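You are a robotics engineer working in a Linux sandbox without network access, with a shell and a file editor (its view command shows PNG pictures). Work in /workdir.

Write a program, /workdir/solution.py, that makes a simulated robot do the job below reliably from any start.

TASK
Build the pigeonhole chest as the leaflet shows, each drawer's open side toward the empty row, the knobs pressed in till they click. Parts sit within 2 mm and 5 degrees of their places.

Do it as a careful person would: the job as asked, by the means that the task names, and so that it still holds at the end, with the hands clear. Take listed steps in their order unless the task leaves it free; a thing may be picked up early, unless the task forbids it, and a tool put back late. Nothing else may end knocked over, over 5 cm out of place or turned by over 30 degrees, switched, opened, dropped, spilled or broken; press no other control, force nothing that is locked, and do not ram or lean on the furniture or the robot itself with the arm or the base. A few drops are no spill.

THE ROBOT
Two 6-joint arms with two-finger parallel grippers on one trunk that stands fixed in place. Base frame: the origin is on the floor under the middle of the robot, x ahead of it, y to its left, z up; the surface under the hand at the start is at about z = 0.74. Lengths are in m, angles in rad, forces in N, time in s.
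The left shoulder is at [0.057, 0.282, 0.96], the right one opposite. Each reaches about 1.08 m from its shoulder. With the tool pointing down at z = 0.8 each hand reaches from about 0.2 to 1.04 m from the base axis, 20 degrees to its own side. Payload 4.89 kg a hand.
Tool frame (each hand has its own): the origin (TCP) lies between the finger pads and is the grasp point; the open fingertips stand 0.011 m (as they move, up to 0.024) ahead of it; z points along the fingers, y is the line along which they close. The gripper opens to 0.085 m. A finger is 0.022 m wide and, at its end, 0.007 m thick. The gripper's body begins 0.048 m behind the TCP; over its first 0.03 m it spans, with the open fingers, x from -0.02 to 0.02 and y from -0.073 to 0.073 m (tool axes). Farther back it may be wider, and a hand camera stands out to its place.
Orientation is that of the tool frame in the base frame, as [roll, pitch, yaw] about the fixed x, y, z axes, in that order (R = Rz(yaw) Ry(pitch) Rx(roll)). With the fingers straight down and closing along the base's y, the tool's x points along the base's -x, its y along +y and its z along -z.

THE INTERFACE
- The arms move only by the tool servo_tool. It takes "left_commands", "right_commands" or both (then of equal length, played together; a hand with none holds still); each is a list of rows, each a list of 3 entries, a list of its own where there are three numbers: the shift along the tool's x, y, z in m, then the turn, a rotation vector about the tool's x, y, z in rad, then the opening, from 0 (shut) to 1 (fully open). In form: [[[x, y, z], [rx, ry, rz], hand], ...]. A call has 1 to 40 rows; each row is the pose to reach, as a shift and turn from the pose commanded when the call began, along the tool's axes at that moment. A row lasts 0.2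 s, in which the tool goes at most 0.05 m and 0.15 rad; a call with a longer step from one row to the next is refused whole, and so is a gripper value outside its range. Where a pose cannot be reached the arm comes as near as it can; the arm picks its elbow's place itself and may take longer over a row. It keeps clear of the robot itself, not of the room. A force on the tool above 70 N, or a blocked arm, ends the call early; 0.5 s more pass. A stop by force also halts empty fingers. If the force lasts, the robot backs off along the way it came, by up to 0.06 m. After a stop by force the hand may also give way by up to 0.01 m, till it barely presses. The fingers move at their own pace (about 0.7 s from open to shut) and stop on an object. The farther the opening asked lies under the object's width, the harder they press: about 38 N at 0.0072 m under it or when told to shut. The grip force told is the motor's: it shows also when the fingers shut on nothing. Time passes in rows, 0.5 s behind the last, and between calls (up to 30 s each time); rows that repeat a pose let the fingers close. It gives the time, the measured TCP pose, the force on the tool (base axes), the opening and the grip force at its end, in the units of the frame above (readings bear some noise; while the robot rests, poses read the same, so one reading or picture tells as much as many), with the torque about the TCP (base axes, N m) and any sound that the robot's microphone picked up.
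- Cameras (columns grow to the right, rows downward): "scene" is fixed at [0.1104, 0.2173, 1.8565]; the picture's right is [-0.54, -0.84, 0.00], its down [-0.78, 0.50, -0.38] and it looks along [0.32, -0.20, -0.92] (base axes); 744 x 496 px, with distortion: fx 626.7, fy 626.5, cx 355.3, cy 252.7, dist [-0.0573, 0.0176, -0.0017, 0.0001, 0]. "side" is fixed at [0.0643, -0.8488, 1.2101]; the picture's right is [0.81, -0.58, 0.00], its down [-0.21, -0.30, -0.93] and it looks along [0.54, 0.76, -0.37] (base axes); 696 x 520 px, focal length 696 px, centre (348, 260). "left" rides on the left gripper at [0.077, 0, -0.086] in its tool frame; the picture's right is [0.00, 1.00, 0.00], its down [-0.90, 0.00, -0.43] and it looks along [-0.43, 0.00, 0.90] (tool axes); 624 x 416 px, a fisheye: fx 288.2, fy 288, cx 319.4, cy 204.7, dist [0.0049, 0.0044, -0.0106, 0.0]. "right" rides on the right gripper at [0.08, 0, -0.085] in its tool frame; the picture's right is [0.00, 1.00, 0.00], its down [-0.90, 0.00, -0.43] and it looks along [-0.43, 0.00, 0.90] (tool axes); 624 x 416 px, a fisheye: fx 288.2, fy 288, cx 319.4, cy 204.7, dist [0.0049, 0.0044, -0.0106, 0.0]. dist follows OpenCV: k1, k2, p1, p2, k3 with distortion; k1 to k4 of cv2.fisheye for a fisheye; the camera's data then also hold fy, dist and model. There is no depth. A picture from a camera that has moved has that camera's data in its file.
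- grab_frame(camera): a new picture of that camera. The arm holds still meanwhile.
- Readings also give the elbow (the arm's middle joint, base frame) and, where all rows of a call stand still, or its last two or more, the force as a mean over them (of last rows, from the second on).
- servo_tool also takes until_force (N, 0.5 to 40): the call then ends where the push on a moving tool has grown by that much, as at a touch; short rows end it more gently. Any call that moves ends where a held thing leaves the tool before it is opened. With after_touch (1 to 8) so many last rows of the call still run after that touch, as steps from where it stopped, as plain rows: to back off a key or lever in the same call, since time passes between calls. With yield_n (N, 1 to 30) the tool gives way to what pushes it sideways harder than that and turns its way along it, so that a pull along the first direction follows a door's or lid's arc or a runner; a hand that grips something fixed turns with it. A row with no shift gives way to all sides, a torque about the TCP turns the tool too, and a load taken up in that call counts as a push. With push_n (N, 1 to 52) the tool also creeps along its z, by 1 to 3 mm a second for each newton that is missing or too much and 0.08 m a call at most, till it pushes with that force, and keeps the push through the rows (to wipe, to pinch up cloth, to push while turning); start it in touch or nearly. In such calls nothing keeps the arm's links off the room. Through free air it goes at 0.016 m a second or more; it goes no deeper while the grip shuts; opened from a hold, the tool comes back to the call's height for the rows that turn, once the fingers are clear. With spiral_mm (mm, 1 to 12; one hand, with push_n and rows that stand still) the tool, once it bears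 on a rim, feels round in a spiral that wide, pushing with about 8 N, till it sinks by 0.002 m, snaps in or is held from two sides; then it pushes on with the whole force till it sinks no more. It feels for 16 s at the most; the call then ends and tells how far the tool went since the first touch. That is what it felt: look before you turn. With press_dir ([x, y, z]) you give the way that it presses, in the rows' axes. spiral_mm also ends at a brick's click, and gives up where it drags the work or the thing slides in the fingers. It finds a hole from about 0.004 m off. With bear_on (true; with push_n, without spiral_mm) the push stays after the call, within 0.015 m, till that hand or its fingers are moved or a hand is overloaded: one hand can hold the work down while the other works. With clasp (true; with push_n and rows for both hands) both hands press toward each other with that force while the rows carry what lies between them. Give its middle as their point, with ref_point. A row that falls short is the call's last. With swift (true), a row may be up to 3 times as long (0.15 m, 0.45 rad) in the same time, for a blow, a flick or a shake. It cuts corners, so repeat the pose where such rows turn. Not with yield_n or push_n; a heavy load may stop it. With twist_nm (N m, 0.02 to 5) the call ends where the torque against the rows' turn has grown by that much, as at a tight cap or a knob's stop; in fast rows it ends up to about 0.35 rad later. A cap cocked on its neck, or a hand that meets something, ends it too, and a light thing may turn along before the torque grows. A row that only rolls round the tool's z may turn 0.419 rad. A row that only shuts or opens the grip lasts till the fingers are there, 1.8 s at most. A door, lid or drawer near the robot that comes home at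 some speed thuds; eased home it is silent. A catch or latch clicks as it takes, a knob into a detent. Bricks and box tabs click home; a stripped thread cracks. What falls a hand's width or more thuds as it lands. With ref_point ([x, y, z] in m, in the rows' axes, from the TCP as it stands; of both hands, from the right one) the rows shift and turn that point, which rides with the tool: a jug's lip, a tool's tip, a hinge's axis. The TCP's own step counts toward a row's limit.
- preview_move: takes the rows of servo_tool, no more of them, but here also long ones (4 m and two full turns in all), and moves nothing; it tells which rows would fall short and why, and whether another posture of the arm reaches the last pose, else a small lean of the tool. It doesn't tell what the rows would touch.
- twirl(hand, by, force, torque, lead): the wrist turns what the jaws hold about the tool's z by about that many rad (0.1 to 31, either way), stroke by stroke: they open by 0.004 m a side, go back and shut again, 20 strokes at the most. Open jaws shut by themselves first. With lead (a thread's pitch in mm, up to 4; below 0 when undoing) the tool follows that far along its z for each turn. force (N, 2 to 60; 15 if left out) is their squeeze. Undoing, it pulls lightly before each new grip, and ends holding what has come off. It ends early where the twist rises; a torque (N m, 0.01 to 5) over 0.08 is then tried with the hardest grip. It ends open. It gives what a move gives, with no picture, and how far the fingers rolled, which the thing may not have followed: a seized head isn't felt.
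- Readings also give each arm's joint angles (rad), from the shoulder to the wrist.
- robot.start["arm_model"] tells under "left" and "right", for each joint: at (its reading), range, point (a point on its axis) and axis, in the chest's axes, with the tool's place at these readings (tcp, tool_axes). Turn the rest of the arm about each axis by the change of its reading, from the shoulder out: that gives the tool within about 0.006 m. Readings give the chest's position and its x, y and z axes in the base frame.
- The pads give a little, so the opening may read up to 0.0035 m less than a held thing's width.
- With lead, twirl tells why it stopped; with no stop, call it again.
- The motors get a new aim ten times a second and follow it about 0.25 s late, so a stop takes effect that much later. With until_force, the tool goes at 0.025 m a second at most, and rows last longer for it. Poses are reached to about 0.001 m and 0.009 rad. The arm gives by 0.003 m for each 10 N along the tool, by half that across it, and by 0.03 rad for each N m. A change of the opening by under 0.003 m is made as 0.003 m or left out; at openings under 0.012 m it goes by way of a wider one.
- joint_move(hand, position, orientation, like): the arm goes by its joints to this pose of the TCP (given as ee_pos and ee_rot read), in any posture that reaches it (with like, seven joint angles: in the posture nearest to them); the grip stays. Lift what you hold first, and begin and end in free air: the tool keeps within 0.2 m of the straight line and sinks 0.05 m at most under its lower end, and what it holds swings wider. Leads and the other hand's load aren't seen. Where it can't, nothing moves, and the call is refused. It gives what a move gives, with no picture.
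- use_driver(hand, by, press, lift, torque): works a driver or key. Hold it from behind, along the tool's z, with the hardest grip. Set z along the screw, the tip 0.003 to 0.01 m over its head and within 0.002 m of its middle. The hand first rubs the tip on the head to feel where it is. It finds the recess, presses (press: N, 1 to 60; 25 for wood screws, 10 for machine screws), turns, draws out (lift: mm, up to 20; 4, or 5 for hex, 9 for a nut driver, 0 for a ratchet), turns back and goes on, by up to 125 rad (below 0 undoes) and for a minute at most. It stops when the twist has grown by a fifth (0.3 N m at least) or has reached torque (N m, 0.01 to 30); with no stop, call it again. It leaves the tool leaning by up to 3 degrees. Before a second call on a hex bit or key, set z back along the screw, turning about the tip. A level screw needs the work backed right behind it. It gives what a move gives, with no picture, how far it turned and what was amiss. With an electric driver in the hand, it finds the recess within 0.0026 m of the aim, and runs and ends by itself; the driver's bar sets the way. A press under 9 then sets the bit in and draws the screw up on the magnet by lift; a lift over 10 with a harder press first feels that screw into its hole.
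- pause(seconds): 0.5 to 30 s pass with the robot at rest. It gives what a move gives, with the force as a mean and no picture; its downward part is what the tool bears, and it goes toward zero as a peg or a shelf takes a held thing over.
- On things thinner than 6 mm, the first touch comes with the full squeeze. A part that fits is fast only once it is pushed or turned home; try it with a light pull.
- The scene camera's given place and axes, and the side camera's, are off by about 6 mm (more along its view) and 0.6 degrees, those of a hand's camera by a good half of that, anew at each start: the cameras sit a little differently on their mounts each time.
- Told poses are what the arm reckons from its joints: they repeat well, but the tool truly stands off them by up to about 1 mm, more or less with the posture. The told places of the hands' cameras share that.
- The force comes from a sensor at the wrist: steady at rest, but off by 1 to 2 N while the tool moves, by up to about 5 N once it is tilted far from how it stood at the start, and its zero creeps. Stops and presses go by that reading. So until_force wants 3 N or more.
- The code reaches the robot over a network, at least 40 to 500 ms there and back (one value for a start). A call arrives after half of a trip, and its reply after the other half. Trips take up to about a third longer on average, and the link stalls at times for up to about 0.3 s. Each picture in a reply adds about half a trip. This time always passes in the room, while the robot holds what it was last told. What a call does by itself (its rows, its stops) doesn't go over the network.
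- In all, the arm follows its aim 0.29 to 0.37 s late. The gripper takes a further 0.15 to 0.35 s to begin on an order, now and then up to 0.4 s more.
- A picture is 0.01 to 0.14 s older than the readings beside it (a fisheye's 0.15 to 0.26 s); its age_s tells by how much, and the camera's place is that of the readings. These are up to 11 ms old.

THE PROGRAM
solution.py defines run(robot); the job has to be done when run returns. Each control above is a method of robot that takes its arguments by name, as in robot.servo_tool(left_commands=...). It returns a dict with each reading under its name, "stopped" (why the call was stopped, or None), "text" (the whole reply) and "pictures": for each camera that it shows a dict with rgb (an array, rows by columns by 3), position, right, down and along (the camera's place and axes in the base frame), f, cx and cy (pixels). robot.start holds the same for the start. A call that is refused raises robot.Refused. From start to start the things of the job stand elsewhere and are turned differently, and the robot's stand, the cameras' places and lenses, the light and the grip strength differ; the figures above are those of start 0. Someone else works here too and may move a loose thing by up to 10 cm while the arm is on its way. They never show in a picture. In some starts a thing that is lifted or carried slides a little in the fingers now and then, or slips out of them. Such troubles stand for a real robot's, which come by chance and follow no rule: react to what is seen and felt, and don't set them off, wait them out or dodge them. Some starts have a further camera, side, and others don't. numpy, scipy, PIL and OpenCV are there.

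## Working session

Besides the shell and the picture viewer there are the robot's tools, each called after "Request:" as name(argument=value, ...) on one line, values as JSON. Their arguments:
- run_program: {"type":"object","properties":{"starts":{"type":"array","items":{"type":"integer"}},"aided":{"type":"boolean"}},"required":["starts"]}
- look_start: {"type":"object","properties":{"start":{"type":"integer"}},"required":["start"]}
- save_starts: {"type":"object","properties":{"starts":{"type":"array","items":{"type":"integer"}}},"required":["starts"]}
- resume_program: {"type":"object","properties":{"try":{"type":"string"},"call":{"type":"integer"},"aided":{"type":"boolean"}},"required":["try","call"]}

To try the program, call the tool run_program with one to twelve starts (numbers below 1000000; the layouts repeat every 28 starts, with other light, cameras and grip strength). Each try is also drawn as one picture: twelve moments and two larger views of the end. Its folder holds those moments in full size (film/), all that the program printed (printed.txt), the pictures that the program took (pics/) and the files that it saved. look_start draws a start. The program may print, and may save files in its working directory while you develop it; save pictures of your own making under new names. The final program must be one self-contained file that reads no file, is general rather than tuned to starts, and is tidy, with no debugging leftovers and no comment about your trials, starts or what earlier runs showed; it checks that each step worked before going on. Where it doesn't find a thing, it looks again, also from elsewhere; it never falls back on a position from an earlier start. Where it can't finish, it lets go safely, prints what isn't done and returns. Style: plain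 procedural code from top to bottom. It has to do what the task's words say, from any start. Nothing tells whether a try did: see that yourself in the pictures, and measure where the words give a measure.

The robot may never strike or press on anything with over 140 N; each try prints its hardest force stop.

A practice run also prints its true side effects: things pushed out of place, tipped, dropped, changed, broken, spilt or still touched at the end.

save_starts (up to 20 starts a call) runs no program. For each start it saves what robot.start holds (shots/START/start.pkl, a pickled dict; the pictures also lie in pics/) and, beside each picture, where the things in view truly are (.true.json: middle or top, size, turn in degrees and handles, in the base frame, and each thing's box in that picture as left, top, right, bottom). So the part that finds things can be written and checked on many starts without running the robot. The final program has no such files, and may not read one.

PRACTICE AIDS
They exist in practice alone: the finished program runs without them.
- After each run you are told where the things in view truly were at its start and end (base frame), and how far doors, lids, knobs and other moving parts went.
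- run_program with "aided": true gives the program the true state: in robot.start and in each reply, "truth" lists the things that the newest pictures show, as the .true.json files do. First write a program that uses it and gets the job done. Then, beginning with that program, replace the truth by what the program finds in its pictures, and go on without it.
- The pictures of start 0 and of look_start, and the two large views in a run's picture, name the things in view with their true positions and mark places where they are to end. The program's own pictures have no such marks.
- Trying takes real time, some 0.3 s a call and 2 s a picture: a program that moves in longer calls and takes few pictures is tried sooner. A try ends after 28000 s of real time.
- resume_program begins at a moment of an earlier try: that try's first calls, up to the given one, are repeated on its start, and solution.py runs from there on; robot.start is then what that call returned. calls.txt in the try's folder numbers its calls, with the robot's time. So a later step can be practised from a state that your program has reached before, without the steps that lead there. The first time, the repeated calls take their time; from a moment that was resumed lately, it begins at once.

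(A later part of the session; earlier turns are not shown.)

```bash
cd /workdir; head -36 runs/006_start0/printed.txt; python3 - <<'E'
import pickle,cv2,numpy as np
S=pickle.load(open('runs/006_start0/shots.pkl','rb'))
print([(i,s[0]) for i,s in enumerate(S)])
def M(ids,o,s=1,c=3):
    ims=[cv2.resize(S[i][2]['rgb'][...,::-1],None,fx=s,fy=s,interpolation=cv2.INTER_CUBIC) for i in ids]
    while len(ims)%c: ims.append(ims[0]*0)
    cv2.imwrite(o,np.vstack([np.hstack(ims[k:k+c]) for k in range(0,len(ims),c)]))
M([1,7,8,10,12,13,14,15,16],'v/a.png',.85)
M([19,20,21,22,24,26,28,30,31],'v/b.png',.85)
E
```

```text
right err [ 0.2  0.  -0.1] [ 0.0016  0.002  -0.0004] None 2.2 [0.2, 0.0, -0.3] 0.0851
left err [0.4 0.2 0.4] [-0.0006 -0.      0.0016] None 5.1 [0.4, 0.3, -0.4] 0.0851
left err [-0.01  0.05 -0.1 ] [-0.0022 -0.0034 -0.0004] None 9.4 [0.6, 0.1, 0.2] 0.0851
left err [-0.21  0.25  0.3 ] [-0.0001  0.0016  0.0024] None 16.0 [0.5, 0.6, 0.0] 0.0851
left err [0.14 0.61 0.1 ] [-0.0014 -0.0008  0.0014] None 19.6 [0.5, 0.0, 0.0] 0.0851
left err [ 0.41  0.1  -0.07] [ 0.0014  0.003  -0.0024] None 25.7 [0.5, 0.0, 0.1] 0.0851
left err [ 0.68 -0.3   0.2 ] [ 0.0014 -0.001  -0.0028] None 29.1 [0.8, 0.6, 0.5] 0.0851
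left err [-0.3 -0.5  0.3] [-0.0006  0.     -0.0016] None 31.7 [0.4, 0.2, -0.2] 0.0851
left err [-0.2 -0.6 -0.2] [-0.0006  0.     -0.0016] None 34.9 [0.1, 0.5, 0.2] 0.0851
left err [ 0.27 -0.6  -0.3 ] [-0.002  -0.0036 -0.0044] None 39.4 [0.9, 0.0, 0.2] 0.0851
left err [-0.33 -0.5  -0.3 ] [ 0.002   0.0016 -0.0006] None 46.4 [0.6, 0.7, -0.4] 0.0851
left err [ 0.18  0.22 -0.3 ] [-0.0005 -0.0003 -0.0006] None 49.8 [-0.1, -0.4, -0.3] 0.0851
left err [ 0.2 -0.3  0. ] [-0.0006 -0.      0.0016] None 55.8 [0.3, 0.2, 0.5] 0.0851
left err [-0.1 -0.3  0.5] [-0.0006 -0.      0.0006] None 58.0 [1.3, 0.6, -0.2] 0.0851
left err [-0.1 -0.3  0.1] [-0.0006 -0.      0.0006] None 60.0 [0.1, -0.2, -0.3] 0.0851
left err [-0.5 -0.3  0.1] [-0.0006 -0.      0.0006] None 62.6 [0.3, 0.1, -0.3] 0.0851
left err [ 0.1 -0.7 -0.4] [-0.0006 -0.      0.0006] None 65.1 [1.1, 0.5, 0.1] 0.0851
left err [ 0.2 -0.2  0.1] [-0.      0.0056  0.0044] None 69.3 [0.6, 0.2, -0.7] 0.0851
left err [ 0.1 -0.1  0. ] [-0.002   0.0016 -0.0026] None 71.3 [1.1, 0.3, -0.4] 0.0851
left err [-0.1 -0.1 -0.1] [-0.002   0.0016 -0.0056] None 72.7 [0.9, 0.2, -0.4] 0.0851
left err [-0.4 -0.2  0. ] [-0.001   0.0016 -0.0006] None 73.8 [0.6, 0.5, -0.3] 0.0851
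left err [ 0.2 -0.7  0. ] [-0.002   0.0016 -0.0026] None 74.9 [0.9, 0.6, -0.3] 0.0851
left err [-0.1 -0.7  0. ] [-0.002   0.0016 -0.0056] None 76.0 [0.6, 0.3, -0.1] 0.0851
left err [0.3 0.3 0. ] [-0.002   0.0016 -0.0006] None 77.1 [0.5, 0.1, -0.5] 0.0851
left err [0.  0.2 0. ] [-0.002   0.0016 -0.0036] None 78.2 [0.6, -0.3, -0.4] 0.0851
left err [0.3 0.2 0. ] [-0.002   0.0016 -0.0006] None 79.3 [0.6, -0.2, -0.4] 0.0851
left err [0.6 0.2 0. ] [-0.002   0.0016  0.0024] None 80.4 [0.8, -0.1, -0.4] 0.0851
left err [ 0.3 -0.8 -0.1] [-0.002   0.0016 -0.0026] None 81.5 [0.4, 0.0, -0.7] 0.0851
left err [ 0.6 -0.8 -0.1] [-0.002   0.0016  0.0004] None 82.6 [0.7, 0.0, -0.2] 0.0851
left err [-0.2 -0.1 -0.3] [-0.002   0.0016  0.0034] None 83.8 [0.2, 0.3, 0.0] 0.0851
left err [ 0.1 -0.1 -0.3] [-0.002   0.0016 -0.0026] None 84.8 [0.1, 0.2, -0.2] 0.0851
left err [ 0.1 -0.5  0.2] [-0.002   0.0016 -0.0046] None 87.6 [0.6, 0.0, 0.1] 0.0851
left err [ 0.5 -0.5  0.1] [-0.002   0.0016 -0.0026] None 89.8 [0.6, -0.4, -0.2] 0.0851
left err [ 0.2 -0.7 -0.1] [-0.0016 -0.003  -0.0016] None 94.2 [0.8, 0.2, -0.5] 0.0851
left err [ 0.   0.3 -0.2] [-0.0016 -0.002  -0.0016] None 96.1 [0.6, -0.1, 0.2] 0.0512
left err [-0.2  0.2  0. ] [-0.0016 -0.003  -0.0016] None 98.1 [0.8, -0.6, 0.3] 0.0512
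[(0, 'block'), (1, 'block'), (2, 'block'), (3, 'block'), (4, 'block'), (5, 'block'), (6, 'block'), (7, 'case'), (8, 'case'), (9, 'case'), (10, 'case'), (11, 'case'), (12, 'groove'), (13, 'groove'), (14, 'groove'), (15, 'groove'), (16, 'groove'), (17, 'rack'), (18, 'rack'), (19, 'knob'), (20, 'knob'), (21, 'knob'), (22, 'grip'), (23, 'own'), (24, 'grip'), (25, 'own'), (26, 'grip'), (27, 'own'), (28, 'grip'), (29, 'own'), (30, 'grip'), (31, 'grip'), (32, 'drawer'), (33, 'drawer'), (34, 'drawer'), (35, 'drawer'), (36, 'drawer'), (37, 'drawer'), (38, 'drawer'), (39, 'strip'), (40, 'strip')]
```

View /workdir/v/a.png

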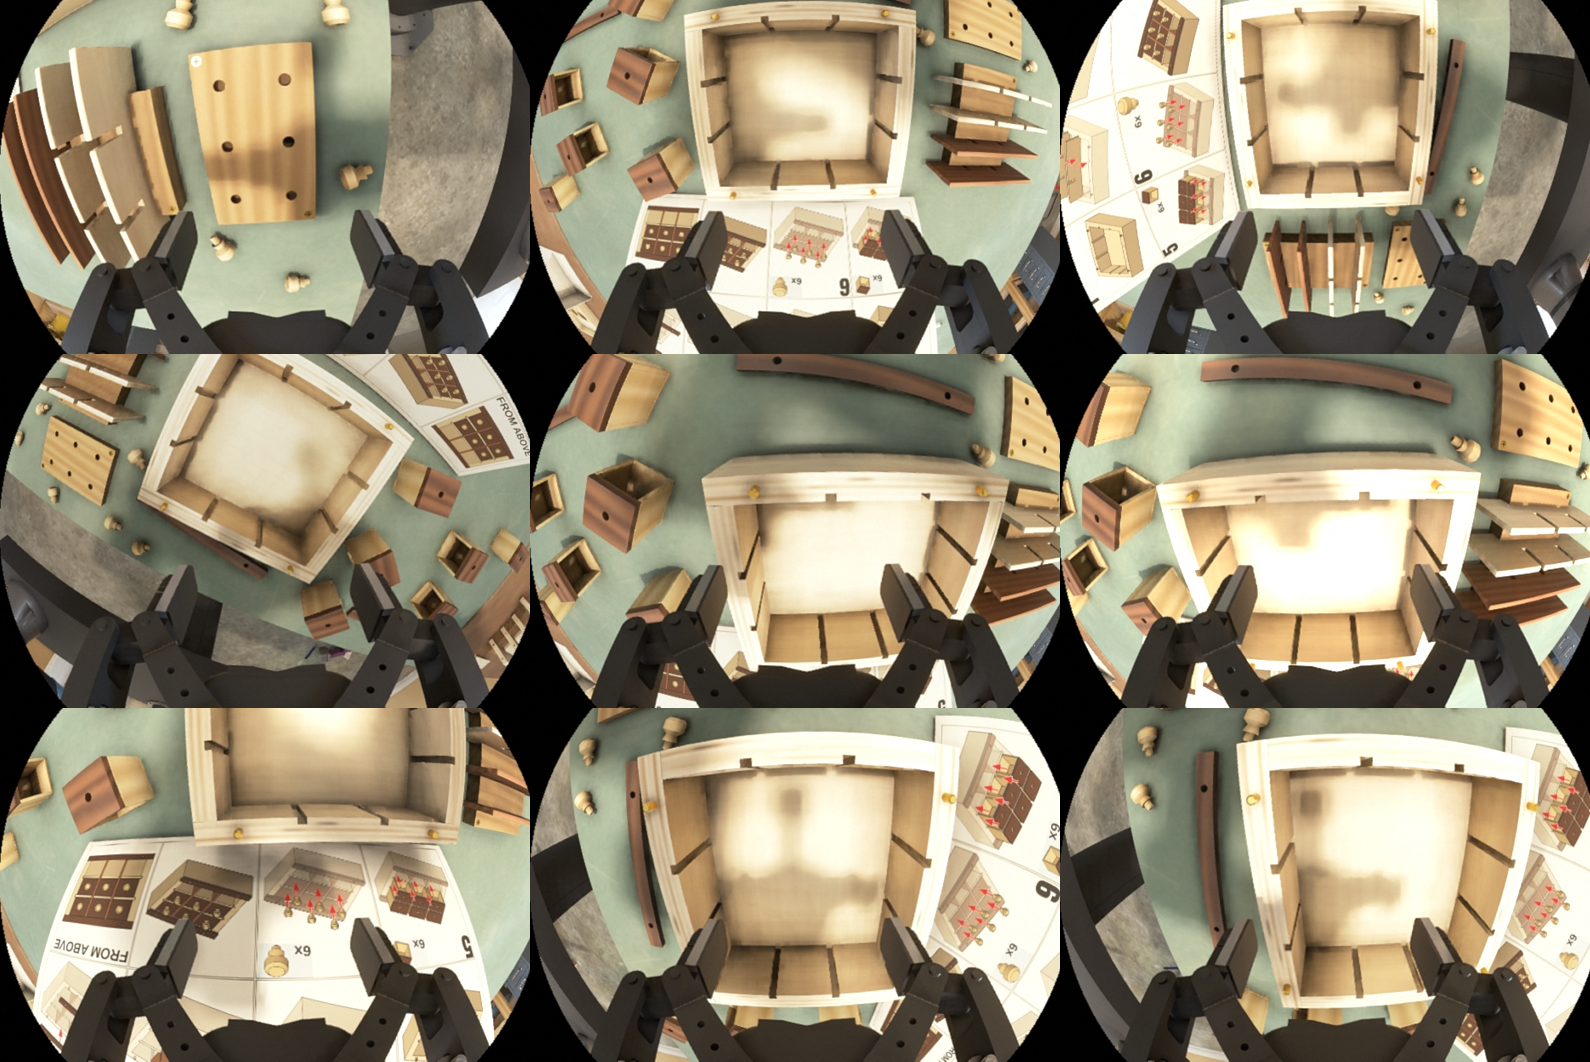

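View /workdir/v/b.png

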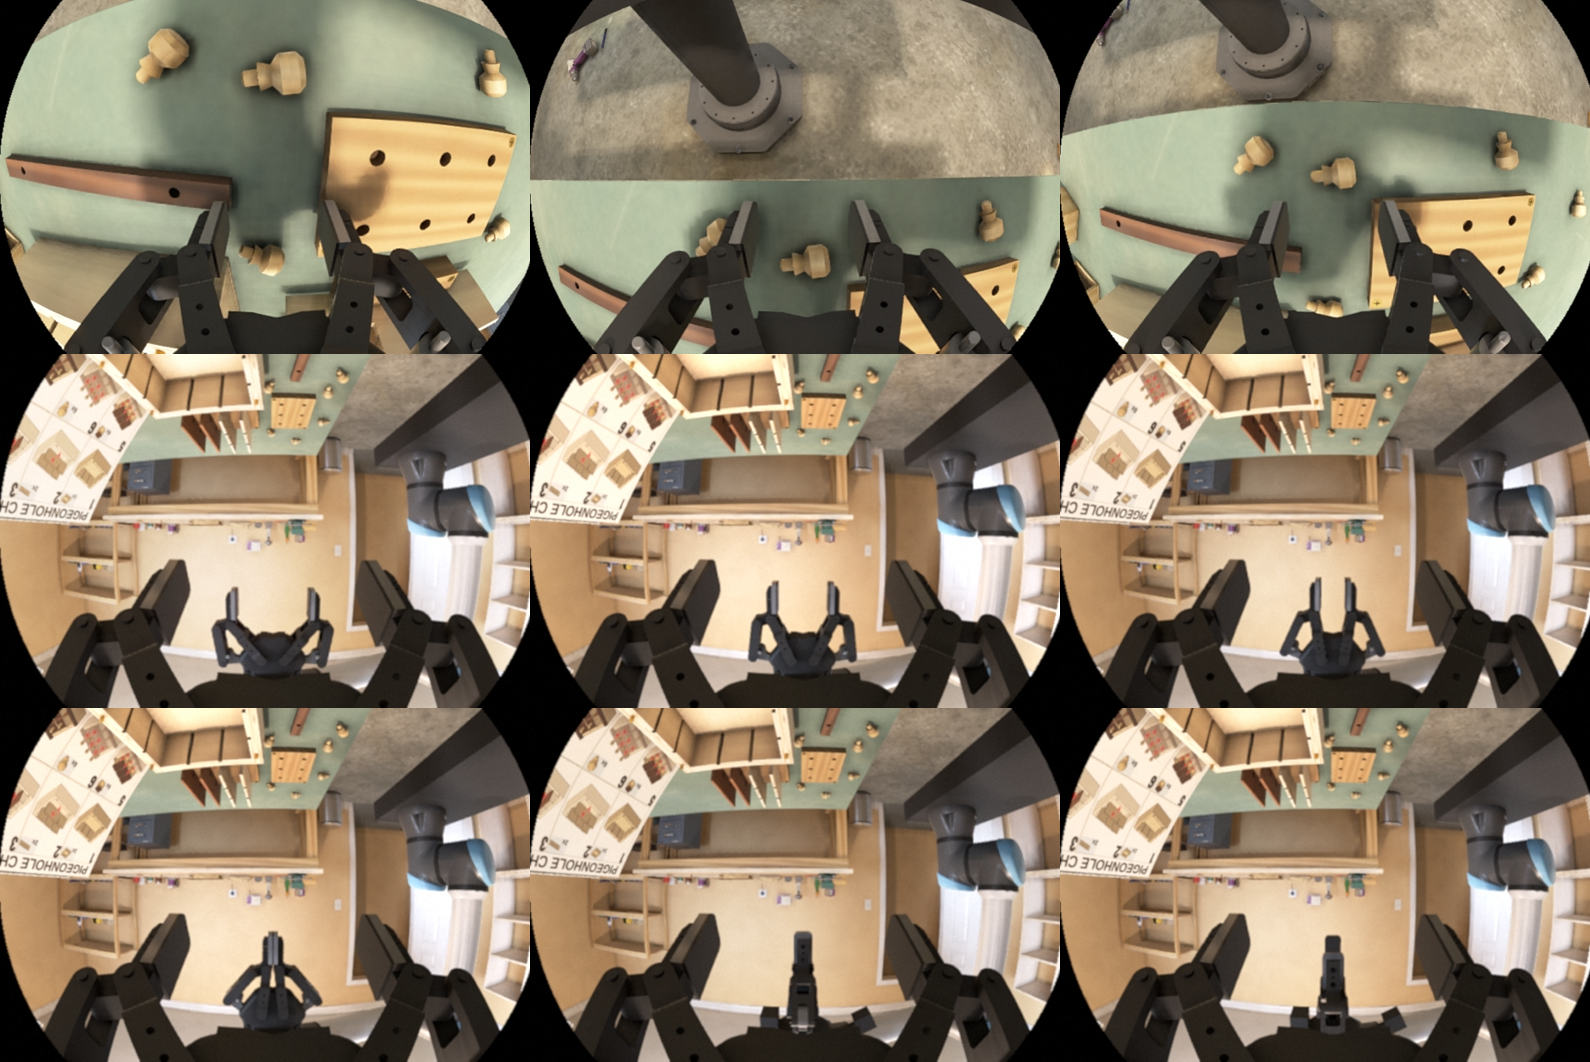

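```bash
cd /workdir; cat > dev.py <<'E'
import pickle,cv2,numpy as np
from scipy.spatial.transform import Rotation as Rot
from scipy.optimize import least_squares
from scipy.ndimage import map_coordinates
def rv(w): return Rot.from_rotvec(w).as_matrix()
def mkview(p):
    R=np.array([p['right'],p['down'],p['along']],float).T
    U,_,V=np.linalg.svd(R)
    v=dict(p); v['R0']=U@V; v['p0']=np.array(p['position'],float); v['R']=v['R0']; v['p']=v['p0']
    return v
def mount(v,m):
    v['p']=v['p0']+v['R0']@m[:3]; v['R']=v['R0']@rv(m[3:6]); return v
def project(v,P):
    Q=(np.asarray(P)-v['p'])@v['R']
    r=np.hypot(Q[...,0],Q[...,1])+1e-12; t=np.arctan2(r,Q[...,2]); k=v['dist']; t2=t*t
    s=t*(1+t2*(k[0]+t2*(k[1]+t2*(k[2]+t2*k[3]))))/r
    return np.stack([v['cx']+v['f']*Q[...,0]*s,v['cy']+v['fy']*Q[...,1]*s],-1)
def rays(v,uv):
    uv=np.asarray(uv,float); x=(uv[...,0]-v['cx'])/v['f']; y=(uv[...,1]-v['cy'])/v['fy']; td=np.hypot(x,y)+1e-12; t=td.copy(); k=v['dist']
    for _ in range(8):
        t2=t*t; t=td/(1+t2*(k[0]+t2*(k[1]+t2*(k[2]+t2*k[3]))))
    return np.stack([x/td*np.sin(t),y/td*np.sin(t),np.cos(t)],-1)@v['R'].T
def plane(v,o,a,b,la,lb,res):
    A,B=np.meshgrid(np.arange(-la,la+1e-9,res),np.arange(-lb,lb+1e-9,res))
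    P=np.array(o)+A[...,None]*np.array(a)+B[...,None]*np.array(b)
    uv=project(v,P).astype(np.float32)
    return cv2.remap(np.ascontiguousarray(v['rgb'][...,::-1]),uv[...,0],uv[...,1],cv2.INTER_CUBIC)
def grid(im,la,lb,res,step=0.005):
    im=im.copy()
    for k in range(-int(la/step),int(la/step)+1):
        x=int(round((k*step+la)/res)); cv2.line(im,(x,0),(x,8),(0,0,255),1)
        if k%2==0: cv2.putText(im,str(round(k*step*1000)),(x-8,20),0,0.35,(0,0,255))
    for k in range(-int(lb/step),int(lb/step)+1):
        y=int(round((k*step+lb)/res)); cv2.line(im,(0,y),(8,y),(0,0,255),1)
        if k%2==0: cv2.putText(im,str(round(k*step*1000)),(10,y+4),0,0.35,(0,0,255))
    return im
def tile(ims,c):
    ims=list(ims); H=max(i.shape[0] for i in ims); W=max(i.shape[1] for i in ims)
    ims=[cv2.copyMakeBorder(i,0,H-i.shape[0],0,W-i.shape[1],cv2.BORDER_CONSTANT) for i in ims]
    while len(ims)%c: ims.append(ims[0]*0)
    return np.vstack([np.hstack(ims[k:k+c]) for k in range(0,len(ims),c)])
E
cat > ba.py <<'E'
from dev import *
S=pickle.load(open('runs/006_start0/shots.pkl','rb'))
V=[mkview(s[2]) for s in S]
# tool->camera as told
for i in (0,1,2,4,32,33):
    r=S[i][3]; h=S[i][1]; R=Rot.from_euler('xyz',r[h+'_ee_rot']).as_matrix()
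    print(h,np.round(R.T@(V[i]['p0']-r[h+'_ee_pos']),4),np.round(Rot.from_matrix(R.T@V[i]['R0']).as_rotvec(),4))
def blob(v,P,z,rad=0.009):
    res=0.0002
    im=plane(v,[P[0],P[1],z],[1,0,0],[0,1,0],rad,rad,res).astype(float).sum(2)
    bg=np.median(im); g=cv2.GaussianBlur(im,(0,0),5); y,x=np.unravel_index(g.argmin(),g.shape)
    m=(im<bg*0.72).astype(np.uint8); n,l=cv2.connectedComponents(m); k=l[y,x]
    ys,xs=np.nonzero(l==k)
    return project(v,[P[0]-rad+xs.mean()*res,P[1]-rad+ys.mean()*res,z]),2*np.sqrt(len(xs)/np.pi)*res
cv2.imwrite('v/a.png',tile([grid(plane(V[i],[0.448,0.32,0.752],[0,-1,0],[-1,0,0],.09,.06,.0004),.09,.06,.0004) for i in range(6)],3))
E
python3 ba.py
```

```text
left [ 0.0774 -0.     -0.0864] [-0.3495 -0.348   1.5429]
left [ 0.077   0.0003 -0.0864] [-0.3507 -0.3495  1.5436]
left [ 0.0769 -0.0004 -0.0861] [-0.3485 -0.3482  1.5421]
left [ 0.0774 -0.     -0.0859] [-0.35   -0.3492  1.542 ]
right [ 0.0793  0.0008 -0.0841] [-0.3482 -0.3481  1.5423]
right [ 0.0804  0.0001 -0.0842] [-0.3496 -0.3477  1.5424]
```

View /workdir/v/a.png

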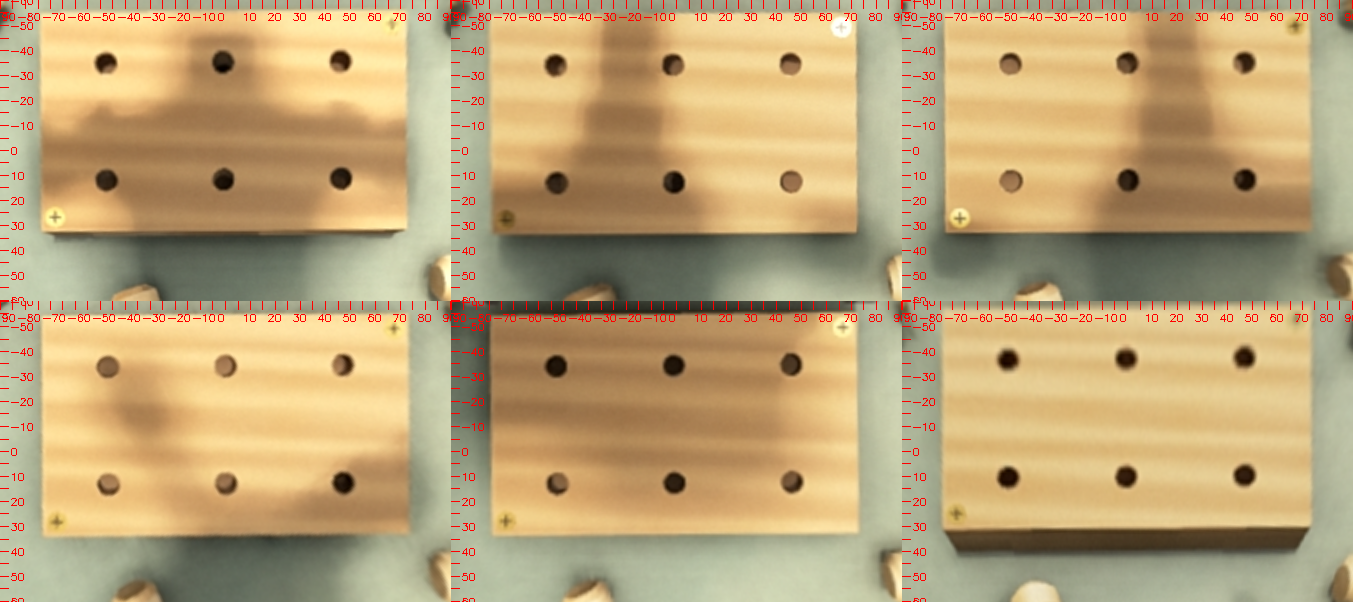

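```bash
cd /workdir; cat >> dev.py <<'E'
def seg(a,b,n,m=0.0):
    a=np.array(a,float);b=np.array(b,float);t=((np.arange(n)+.5)/n*(1-2*m)+m)[:,None]
    d=(b-a)/np.linalg.norm(b-a)
    return np.hstack([a+t*(b-a),np.tile(d,(n,1))])
def ring(c,r,n=16):
    a=np.arange(n)*2*np.pi/n
    return np.stack([c[0]+r*np.cos(a),c[1]+r*np.sin(a),c[2]+0*a,-np.sin(a),np.cos(a),0*a],1)
def rect(x,y,z,n=12,m=0.04):
    return np.vstack([seg([-x,-y,z],[x,-y,z],n,m),seg([x,-y,z],[x,y,z],n,m),seg([x,y,z],[-x,y,z],n,m),seg([-x,y,z],[-x,-y,z],n,m)])
def place(E,p,R): return np.hstack([E[:,:3]@R.T+p,E[:,3:6]@R.T])
def Rz(a): return rv([0,0,a])
def gmask(v):
    if 'gm' not in v:
        g=cv2.GaussianBlur(v['rgb'],(0,0),1).astype(int); m=((g.max(2)<95)&(g[...,0]-g[...,2]<14)&(g[...,1]-g[...,0]<8)).astype(np.uint8)
        m=cv2.morphologyEx(m,cv2.MORPH_OPEN,np.ones((5,5)))
        n,l=cv2.connectedComponents(m); m=np.isin(l,[k for k in np.unique(l[-3]) if k])
        v['gm']=cv2.dilate(m.astype(np.uint8),np.ones((21,21)))>0
    return v['gm']
def measure(v,E,reach,gam=1.0):
    uv=project(v,E[:,:3]); t=project(v,E[:,:3]+1e-4*E[:,3:6])-uv; t/=np.linalg.norm(t,axis=1)[:,None]; n=np.stack([-t[:,1],t[:,0]],1)
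    s=np.arange(-reach-1,reach+1.01,0.25)
    Q=uv[:,None,None]+s[None,:,None,None]*n[:,None,None]+np.array([-1,0,1.])[None,None,:,None]*t[:,None,None]
    im=(v['rgb']/255.)**gam*255
    pr=np.stack([map_coordinates(im[...,c],[Q[...,1],Q[...,0]],order=1,mode='nearest') for c in range(3)],-1).mean(2)
    g=np.linalg.norm(pr[:,6:]-pr[:,:-6],axis=2); ss=s[3:-3]
    k=(g*np.exp(-.5*(ss/reach/1.2)**2)).argmax(1); i=np.arange(len(k))
    ok=(k>0)&(k<len(ss)-1)&(g[i,k]>14)
    W=np.clip(g-0.6*g[i,k][:,None],0,None)*(np.abs(ss[None]-ss[k][:,None])<1.6)
    off=(W*ss).sum(1)/(W.sum(1)+1e-9)
    H,Wd=im.shape[:2]
    ok&=(uv[:,0]>4)&(uv[:,0]<Wd-5)&(uv[:,1]>4)&(uv[:,1]<H-5)
    ok&=~gmask(v)[np.clip(uv[:,1],0,H-1).astype(int),np.clip(uv[:,0],0,Wd-1).astype(int)]
    return uv+off[:,None]*n,n,ok
def bundle(views,model,x,free,reaches=(6,4,3,2,2),gam=1.0,prior=None):
    keys=list(free); x=dict(x)
    def un(z):
        y=dict(x); y.update({k:z[i]*1e-3 for i,k in enumerate(keys)}); return y
    def setm(y):
        for v in views: mount(v,np.array([y['m%d'%k] for k in range(6)]))
    for reach in reaches:
        setm(x); obs=[measure(v,model(x,v),reach,gam) for v in views]
        def res(z,split=False):
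            y=un(z); setm(y)
            r=[(((project(v,model(y,v)[:,:3])-o[0])*o[1]).sum(1)-y.get('bias',0)*1e3)[o[2]] for v,o in zip(views,obs)]
            return r if split else np.concatenate(r)
        s=least_squares(res,[x[k]*1e3 for k in keys],loss='cauchy',f_scale=0.5); x=un(s.x)
    r=res(s.x,True); cov=np.linalg.pinv(s.jac.T@s.jac)*0.3**2
    print('med',[round(float(np.median(np.abs(a))),2) for a in r],[len(a) for a in r])
    print(' '.join(f'{k}={x[k]*1e3:.2f}({np.sqrt(cov[i,i]):.2f})' for i,k in enumerate(keys)))
    return x,obs
def overlay(v,E,s=3,pad=25,col=(0,0,255),im=None):
    uv=project(v,E[:,:3]); im=cv2.resize(v['rgb'][...,::-1],None,fx=s,fy=s,interpolation=cv2.INTER_CUBIC)
    for u in uv: cv2.circle(im,(int(round(((u[0]+.5)*s-.5)*16)),int(round(((u[1]+.5)*s-.5)*16))),16,col,-1,cv2.LINE_AA,4)
    a=np.clip(uv.min(0)-pad,0,None).astype(int)*s; b=(uv.max(0)+pad).astype(int)*s
    return im[a[1]:b[1],a[0]:b[0]]
E
cat > ba.py <<'E'
from dev import *
S=pickle.load(open('runs/006_start0/shots.pkl','rb'))
V=[mkview(s[2]) for s in S]
M=['m%d'%k for k in range(6)]
def block(x,v):
    E=[rect(x['a'],x['b'],0)]+[ring([i*x['px'],j*x['py'],0],x['r']) for i in(-.5,.5) for j in (-1,0,1)]
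    return place(np.vstack(E),np.array([x['x'],x['y'],x['z']]),Rz(x['yaw']))
x=dict(x=.459,y=.32,z=.751,yaw=0,a=.045,b=.074,px=.048,py=.048,r=.0045,**{m:0 for m in M})
for gam in (1,2.2):
    x,_=bundle(V[:7],block,x,x.keys(),gam=gam)
def case(x,v):
    a,b,c,d=x['a'],x['b'],x['c'],x['d']
    E=[rect(a,b,0,24)]
    for s in(-1,1):
        for k in(-1,0,1):
            E.append(seg([(k*.062-.022),s*d,0],[(k*.062+.022),s*d,0],8))
            E.append(seg([s*c,(k*.056-.02),0],[s*c,(k*.056+.02),0],8))
    return place(np.vstack(E),np.array([x['x'],x['y'],x['z']]),Rz(x['yaw']))
y=dict(x,x=.596,y=.06,z=.818,yaw=np.radians(-89),a=.108,b=.099,c=.09,d=.081)
y,_=bundle(V[7:11],case,y,'x y z yaw a b c d'.split())
y,_=bundle(V[7:11],case,y,'x y z yaw a b c d'.split()+M)
z=dict(y,x=.619,y=.079,yaw=np.radians(-88))
z,_=bundle(V[12:17],case,z,'x y z yaw a b c d'.split())
pickle.dump((x,y,z),open('cal.pkl','wb'))
R=Rz(z['yaw']); o=np.array([z['x'],z['y'],z['z']])
cv2.imwrite('v/a.png',grid(plane(V[15],o,R[:,0],-R[:,1],.12,.11,.0002),.12,.11,.0002))
E
python3 ba.py
```

```text
med [0.11, 0.11, 0.18, 0.12, 0.12, 0.2, 0.13] [144, 144, 144, 144, 144, 144, 144]
x=459.39(0.02) y=320.40(0.02) z=753.83(0.05) yaw=-2.14(1.69) a=45.04(0.07) b=74.93(0.11) px=47.98(0.08) py=47.98(0.08) r=4.36(0.01) m0=-1.21(0.14) m1=0.34(0.09) m2=-6.38(0.31) m3=-2.10(0.48) m4=2.81(0.84) m5=9.78(1.49)
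med [0.1, 0.1, 0.13, 0.09, 0.11, 0.08, 0.1] [144, 144, 144, 144, 144, 144, 144]
x=459.39(0.02) y=320.38(0.02) z=753.91(0.05) yaw=-2.09(1.58) a=44.84(0.07) b=74.77(0.11) px=47.97(0.08) py=47.94(0.07) r=4.62(0.01) m0=-1.19(0.13) m1=0.43(0.08) m2=-6.16(0.30) m3=-1.63(0.46) m4=2.72(0.79) m5=9.74(1.38)
med [0.22, 0.22, 0.12, 0.16] [178, 168, 168, 169]
x=595.14(0.02) y=59.82(0.02) z=816.68(0.12) yaw=-1561.21(0.26) a=107.58(0.08) b=98.68(0.06) c=89.41(0.05) d=80.52(0.05)
med [0.11, 0.14, 0.11, 0.09] [178, 168, 168, 174]
x=595.05(0.04) y=59.86(0.04) z=818.37(14.56) yaw=-1693.70(64.42) a=134.36(10.32) b=123.26(9.47) c=111.69(8.58) d=100.58(7.73) m0=5.14(3.24) m1=16.61(5.76) m2=-61.96(17.63) m3=-1.39(0.67) m4=-55.47(27.77) m5=128.79(58.14)
med [0.71, 1.17, 0.99, 1.17, 1.03] [55, 55, 44, 59, 56]
x=619.07(0.07) y=78.53(0.07) z=821.99(0.17) yaw=-1540.57(0.83) a=134.04(0.14) b=121.04(0.11) c=111.25(0.10) d=98.55(0.08)
```

View /workdir/v/a.png

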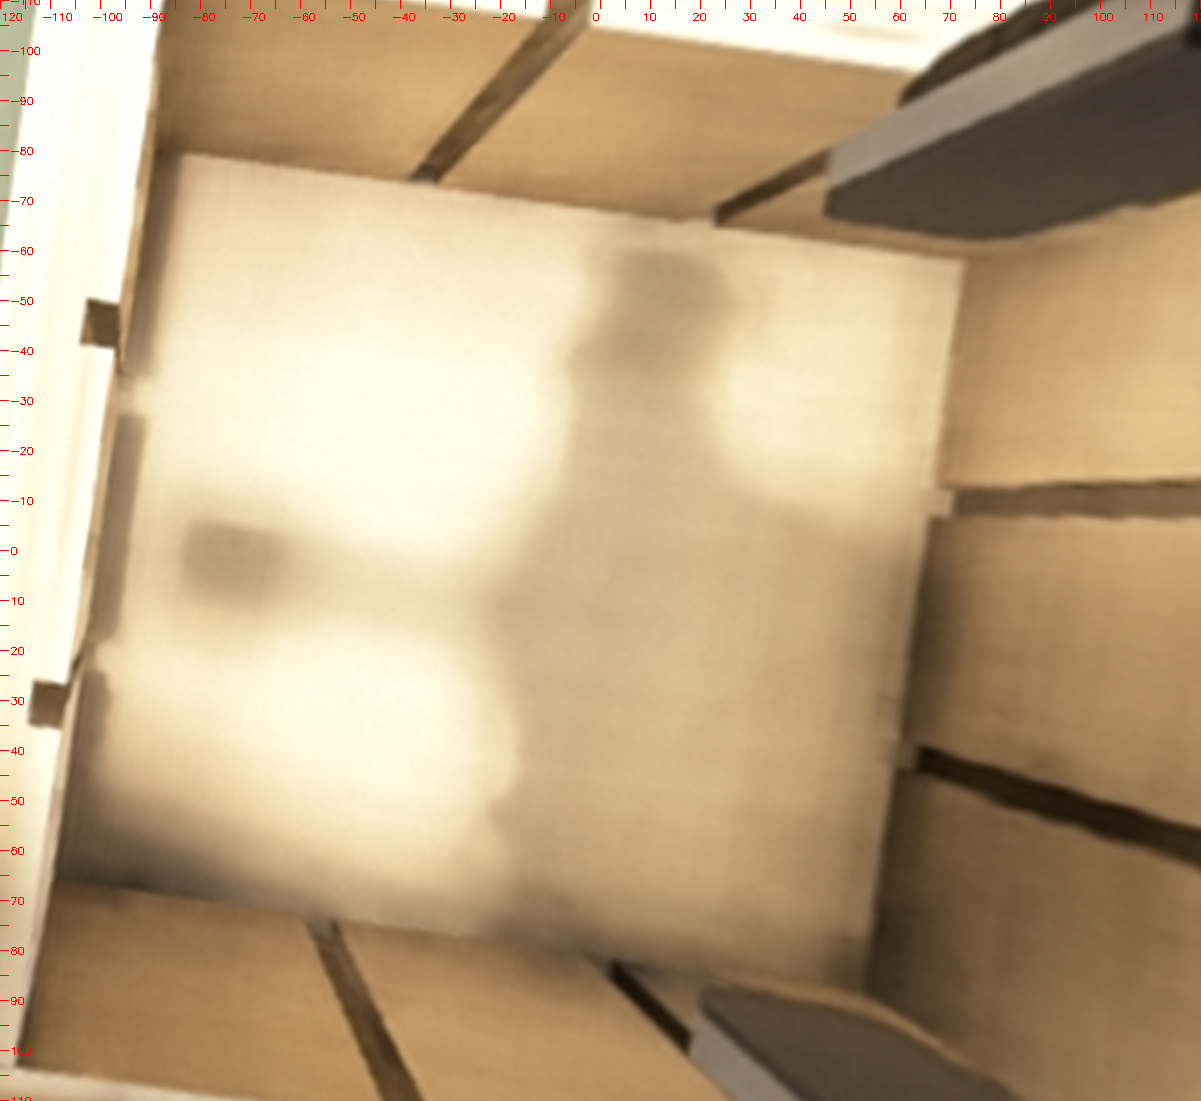

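```bash
cd /workdir; cat > ba.py <<'E'
from dev import *
S=pickle.load(open('runs/006_start0/shots.pkl','rb'))
V=[mkview(s[2]) for s in S]
for i,v in enumerate(V): v['i']=i
M=['m%d'%k for k in range(6)]
def block(x,v):
    E=[rect(.045+x['e'],.075+x['e'],0)]+[ring([i*.048,j*.048,0],x['r']) for i in(-.5,.5) for j in (-1,0,1)]
    return place(np.vstack(E),np.array([x['x'],x['y'],x['z']]),Rz(x['yaw']))
def case(x,v):
    a,b,c,d=.108+x['e2'],.099+x['e2'],x['c'],x['d']
    E=[rect(a,b,0,24)]
    for s in(-1,1):
        for k in(-1,0,1):
            E.append(seg([(k*.062-.022),s*d,0],[(k*.062+.022),s*d,0],8))
            E.append(seg([s*c,(k*.056-.02),0],[s*c,(k*.056+.02),0],8))
    k='1' if v['i']<11 else '2'
    return place(np.vstack(E),np.array([x['x'+k],x['y'+k],x['zc']]),Rz(x['yaw'+k]))
def both(x,v): return block(x,v) if v['i']<7 else case(x,v)
x=dict(x=.4594,y=.3204,z=.754,yaw=0,e=0,e2=0,r=.0045,x1=.595,y1=.06,yaw1=-1.561,x2=.619,y2=.079,yaw2=-1.54,zc=.816,c=.09,d=.081,**{m:0 for m in M})
x.update(m0=-.0012,m2=-.006,m5=.009)
for gam in (1,2.2):
    x,_=bundle(V[:11]+V[12:17],both,x,x.keys(),gam=gam)
pickle.dump(x,open('cal.pkl','wb'))
R=Rz(x['yaw2']); o=np.array([x['x2'],x['y2'],x['zc']])
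cv2.imwrite('v/a.png',tile([grid(plane(V[i],o,R[:,0],-R[:,1],.12,.11,.0003),.12,.11,.0003) for i in (15,13)],2))
E
python3 ba.py
```

```text
med [0.12, 0.13, 0.21, 0.12, 0.11, 0.19, 0.15, 0.15, 0.19, 0.1, 0.09, 0.21, 0.45, 0.17, 0.17, 0.21] [144, 144, 144, 144, 144, 144, 144, 179, 168, 168, 170, 146, 141, 101, 170, 175]
x=459.39(0.01) y=320.38(0.01) z=753.80(0.05) yaw=0.04(0.37) e=0.06(0.02) e2=-0.01(0.02) r=4.37(0.01) x1=595.10(0.02) y1=59.80(0.02) yaw1=-1559.20(0.35) x2=618.32(0.02) y2=79.37(0.02) yaw2=-1545.33(0.28) zc=816.10(0.07) c=89.80(0.02) d=80.88(0.02) m0=-1.21(0.05) m1=0.34(0.04) m2=-6.60(0.07) m3=-2.19(0.17) m4=2.81(0.25) m5=7.71(0.21)
med [0.11, 0.12, 0.15, 0.09, 0.11, 0.1, 0.13, 0.15, 0.17, 0.08, 0.06, 0.16, 0.45, 0.15, 0.15, 0.17] [144, 144, 144, 144, 144, 144, 144, 179, 168, 168, 169, 147, 140, 100, 165, 174]
x=459.39(0.01) y=320.37(0.01) z=753.88(0.05) yaw=0.14(0.36) e=-0.09(0.02) e2=-0.15(0.02) r=4.63(0.01) x1=595.14(0.02) y1=59.81(0.02) yaw1=-1559.26(0.34) x2=618.34(0.02) y2=79.36(0.02) yaw2=-1545.28(0.27) zc=816.04(0.07) c=89.86(0.02) d=80.96(0.02) m0=-1.19(0.05) m1=0.40(0.04) m2=-6.50(0.06) m3=-1.90(0.17) m4=2.76(0.24) m5=7.59(0.21)
```

View /workdir/v/a.png

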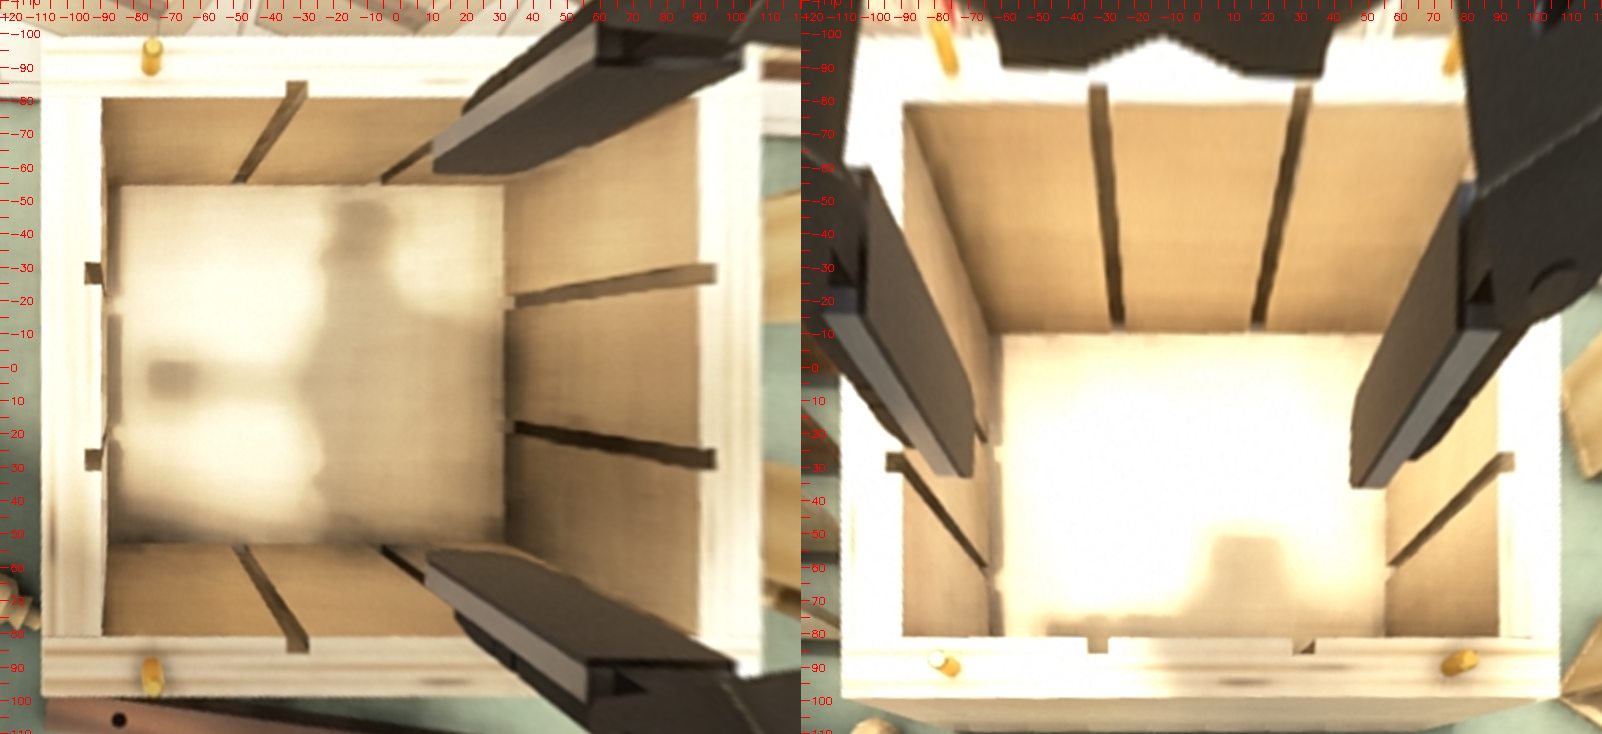

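```bash
cd /workdir; cat > ba2.py <<'E'
from dev import *
S=pickle.load(open('runs/006_start0/shots.pkl','rb'))
V=[mkview(s[2]) for s in S]
for i,v in enumerate(V): v['i']=i
M=['m%d'%k for k in range(6)]
x=pickle.load(open('cal.pkl','rb'))
def groove(x,v):
    E=[]
    for s in(-1,1):
        E+=[seg([-x['gd'],s*x['gp']+t*x['gw']/2,0],[-.090,s*x['gp']+t*x['gw']/2,0],3,.25) for t in(-1,1)]
        E+=[seg([-x['gd'],s*x['gp']-.002,0],[-x['gd'],s*x['gp']+.002,0],3)]
    E.append(rect(.108,.099,0)); E.append(seg([-.09,-.02,0],[-.09,.02,0],10))
    return place(np.vstack(E),np.array([x['x2'],x['y2'],x['zc']]),Rz(x['yaw2']))
for gam in (1,2.2):
  bundle([V[15],V[16]],groove,dict(x,gd=.095,gp=.028,gw=.007),['gd','gp','gw','x2','y2','yaw2'],reaches=(2,2,2),gam=gam)
mv=np.array([x[m] for m in M])
for v in V: mount(v,mv)
def drawer(x,v):
    return place(np.vstack([rect(x['a'],x['b'],0),ring([x['hx'],x['hy'],0],x['r'])]),np.array([x['x'],x['y'],x['z']]),Rz(x['yaw']))
y=dict(x=.537,y=-.316,z=.81,yaw=np.radians(-178),a=.0275,b=.0245,hx=0,hy=0,r=.004,**{m:0 for m in M})
y,_=bundle(V[32:39],drawer,y,'x y z yaw m0 m1 m2 m3 m4 m5'.split(),reaches=(8,6,4,3,2),gam=2.2)
for gam in(1,2.2): y,_=bundle(V[32:39],drawer,y,y.keys(),reaches=(2,2),gam=gam)
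def strip(x,v):
    return place(np.vstack([rect(x['a'],x['b'],0),ring([x['h1'],0,0],x['r']),ring([x['h2'],0,0],x['r'])]),np.array([x['x'],x['y'],x['z']]),Rz(x['yaw']))
z=dict(y,x=.441,y=-.3,z=.75,yaw=np.radians(-89),a=.108,b=.009,h1=.075,h2=-.075,r=.0035)
for gam in(1,2.2): z,_=bundle(V[39:41]+[V[33]],strip,z,'x y z yaw a b h1 h2 r'.split(),gam=gam)
R=Rz(y['yaw']); o=np.array([y['x'],y['y'],.775])
ims=[]
for i,a,n in((37,R[:,1],R[:,0]*.0275),(38,R[:,0],R[:,1]*.0245),(34,R[:,0],-R[:,1]*.0245)):
    ims.append(grid(plane(V[i],o+n,a,[0,0,-1],.04,.045,.0002),.04,.045,.0002))
mount(V[17],mv);mount(V[1],mv);mount(V[5],mv);mount(V[19],mv)
ims.append(grid(plane(V[19],[.396,.217,.75],Rz(np.radians(-83))[:,0],Rz(np.radians(-83))[:,1],.02,.02,.0001),.02,.02,.0001,.001*2.5))
b=[grid(plane(V[5],[.557,.32,.781],[0,-1,0],[0,0,-1],.1,.045,.00025),.1,.045,.00025),grid(plane(V[17],[.62,.32,.816],[0,-1,0],[-1,0,0],.1,.08,.00025),.1,.08,.00025)]
cv2.imwrite('v/a.png',tile([tile(ims,4),tile(b,2)],1))
E
python3 ba2.py
```

```text
med [0.12, 0.12] [75, 71]
gd=94.84(0.06) gp=27.95(0.03) gw=6.54(0.07) x2=618.49(0.04) y2=79.19(0.03) yaw2=-1544.81(0.41)
med [0.11, 0.15] [71, 72]
gd=94.94(0.06) gp=27.97(0.03) gw=6.79(0.07) x2=618.54(0.04) y2=79.20(0.03) yaw2=-1544.45(0.43)
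med [0.27, 0.22, 0.17, 0.19, 0.2, 0.25, 0.4] [23, 23, 20, 22, 28, 14, 21]
x=535.82(0.03) y=-315.66(0.05) z=801.28(0.38) yaw=-3023.38(9.82) m0=-7.98(0.75) m1=-2.14(0.39) m2=7.78(0.36) m3=1.79(1.48) m4=39.63(4.18) m5=-88.19(8.62)
med [0.26, 0.2, 0.2, 0.16, 0.16, 0.44, 0.2] [23, 23, 22, 23, 29, 19, 18]
x=535.86(0.03) y=-315.82(0.05) z=798.61(0.55) yaw=-2992.69(8.89) a=27.49(0.13) b=24.38(0.11) hx=-0.05(0.13) hy=-0.39(0.12) r=7.58(0.29) m0=-10.55(0.73) m1=-5.17(0.73) m2=8.95(0.79) m3=4.39(2.00) m4=51.28(3.89) m5=-111.45(8.03)
med [0.19, 0.16, 0.2, 0.17, 0.16, 0.24, 0.19] [23, 19, 17, 22, 28, 13, 15]
x=535.80(0.03) y=-315.77(0.05) z=798.75(0.67) yaw=-3000.89(9.86) a=27.58(0.13) b=24.46(0.11) hx=0.40(0.25) hy=-0.28(0.16) r=6.78(0.27) m0=-10.03(0.77) m1=-4.95(0.88) m2=9.02(0.85) m3=4.01(2.50) m4=48.81(4.14) m5=-107.36(8.58)
med [0.25, 0.53, 0.58] [14, 8, 19]
x=438.11(4.81) y=-293.72(124.85) z=751.07(0.64) yaw=-1531.70(2.09) a=104.19(124.50) b=6.19(0.11) h1=80.86(125.10) h2=-135469303.78(0.00) r=6.00(0.13)
med [0.95, 0.36, 0.79] [8, 5, 17]
x=437.35(12.97) y=-278.47(399.12) z=753.51(2.68) yaw=-1528.03(41.70) a=86.19(397.50) b=5.94(4.01) h1=94.94(400.56) h2=-135469303.78(0.00) r=6.15(0.61)/workdir/dev.py:61: RuntimeWarning: invalid value encountered in divide
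  uv=project(v,E[:,:3]); t=project(v,E[:,:3]+1e-4*E[:,3:6])-uv; t/=np.linalg.norm(t,axis=1)[:,None]; n=np.stack([-t[:,1],t[:,0]],1)
```

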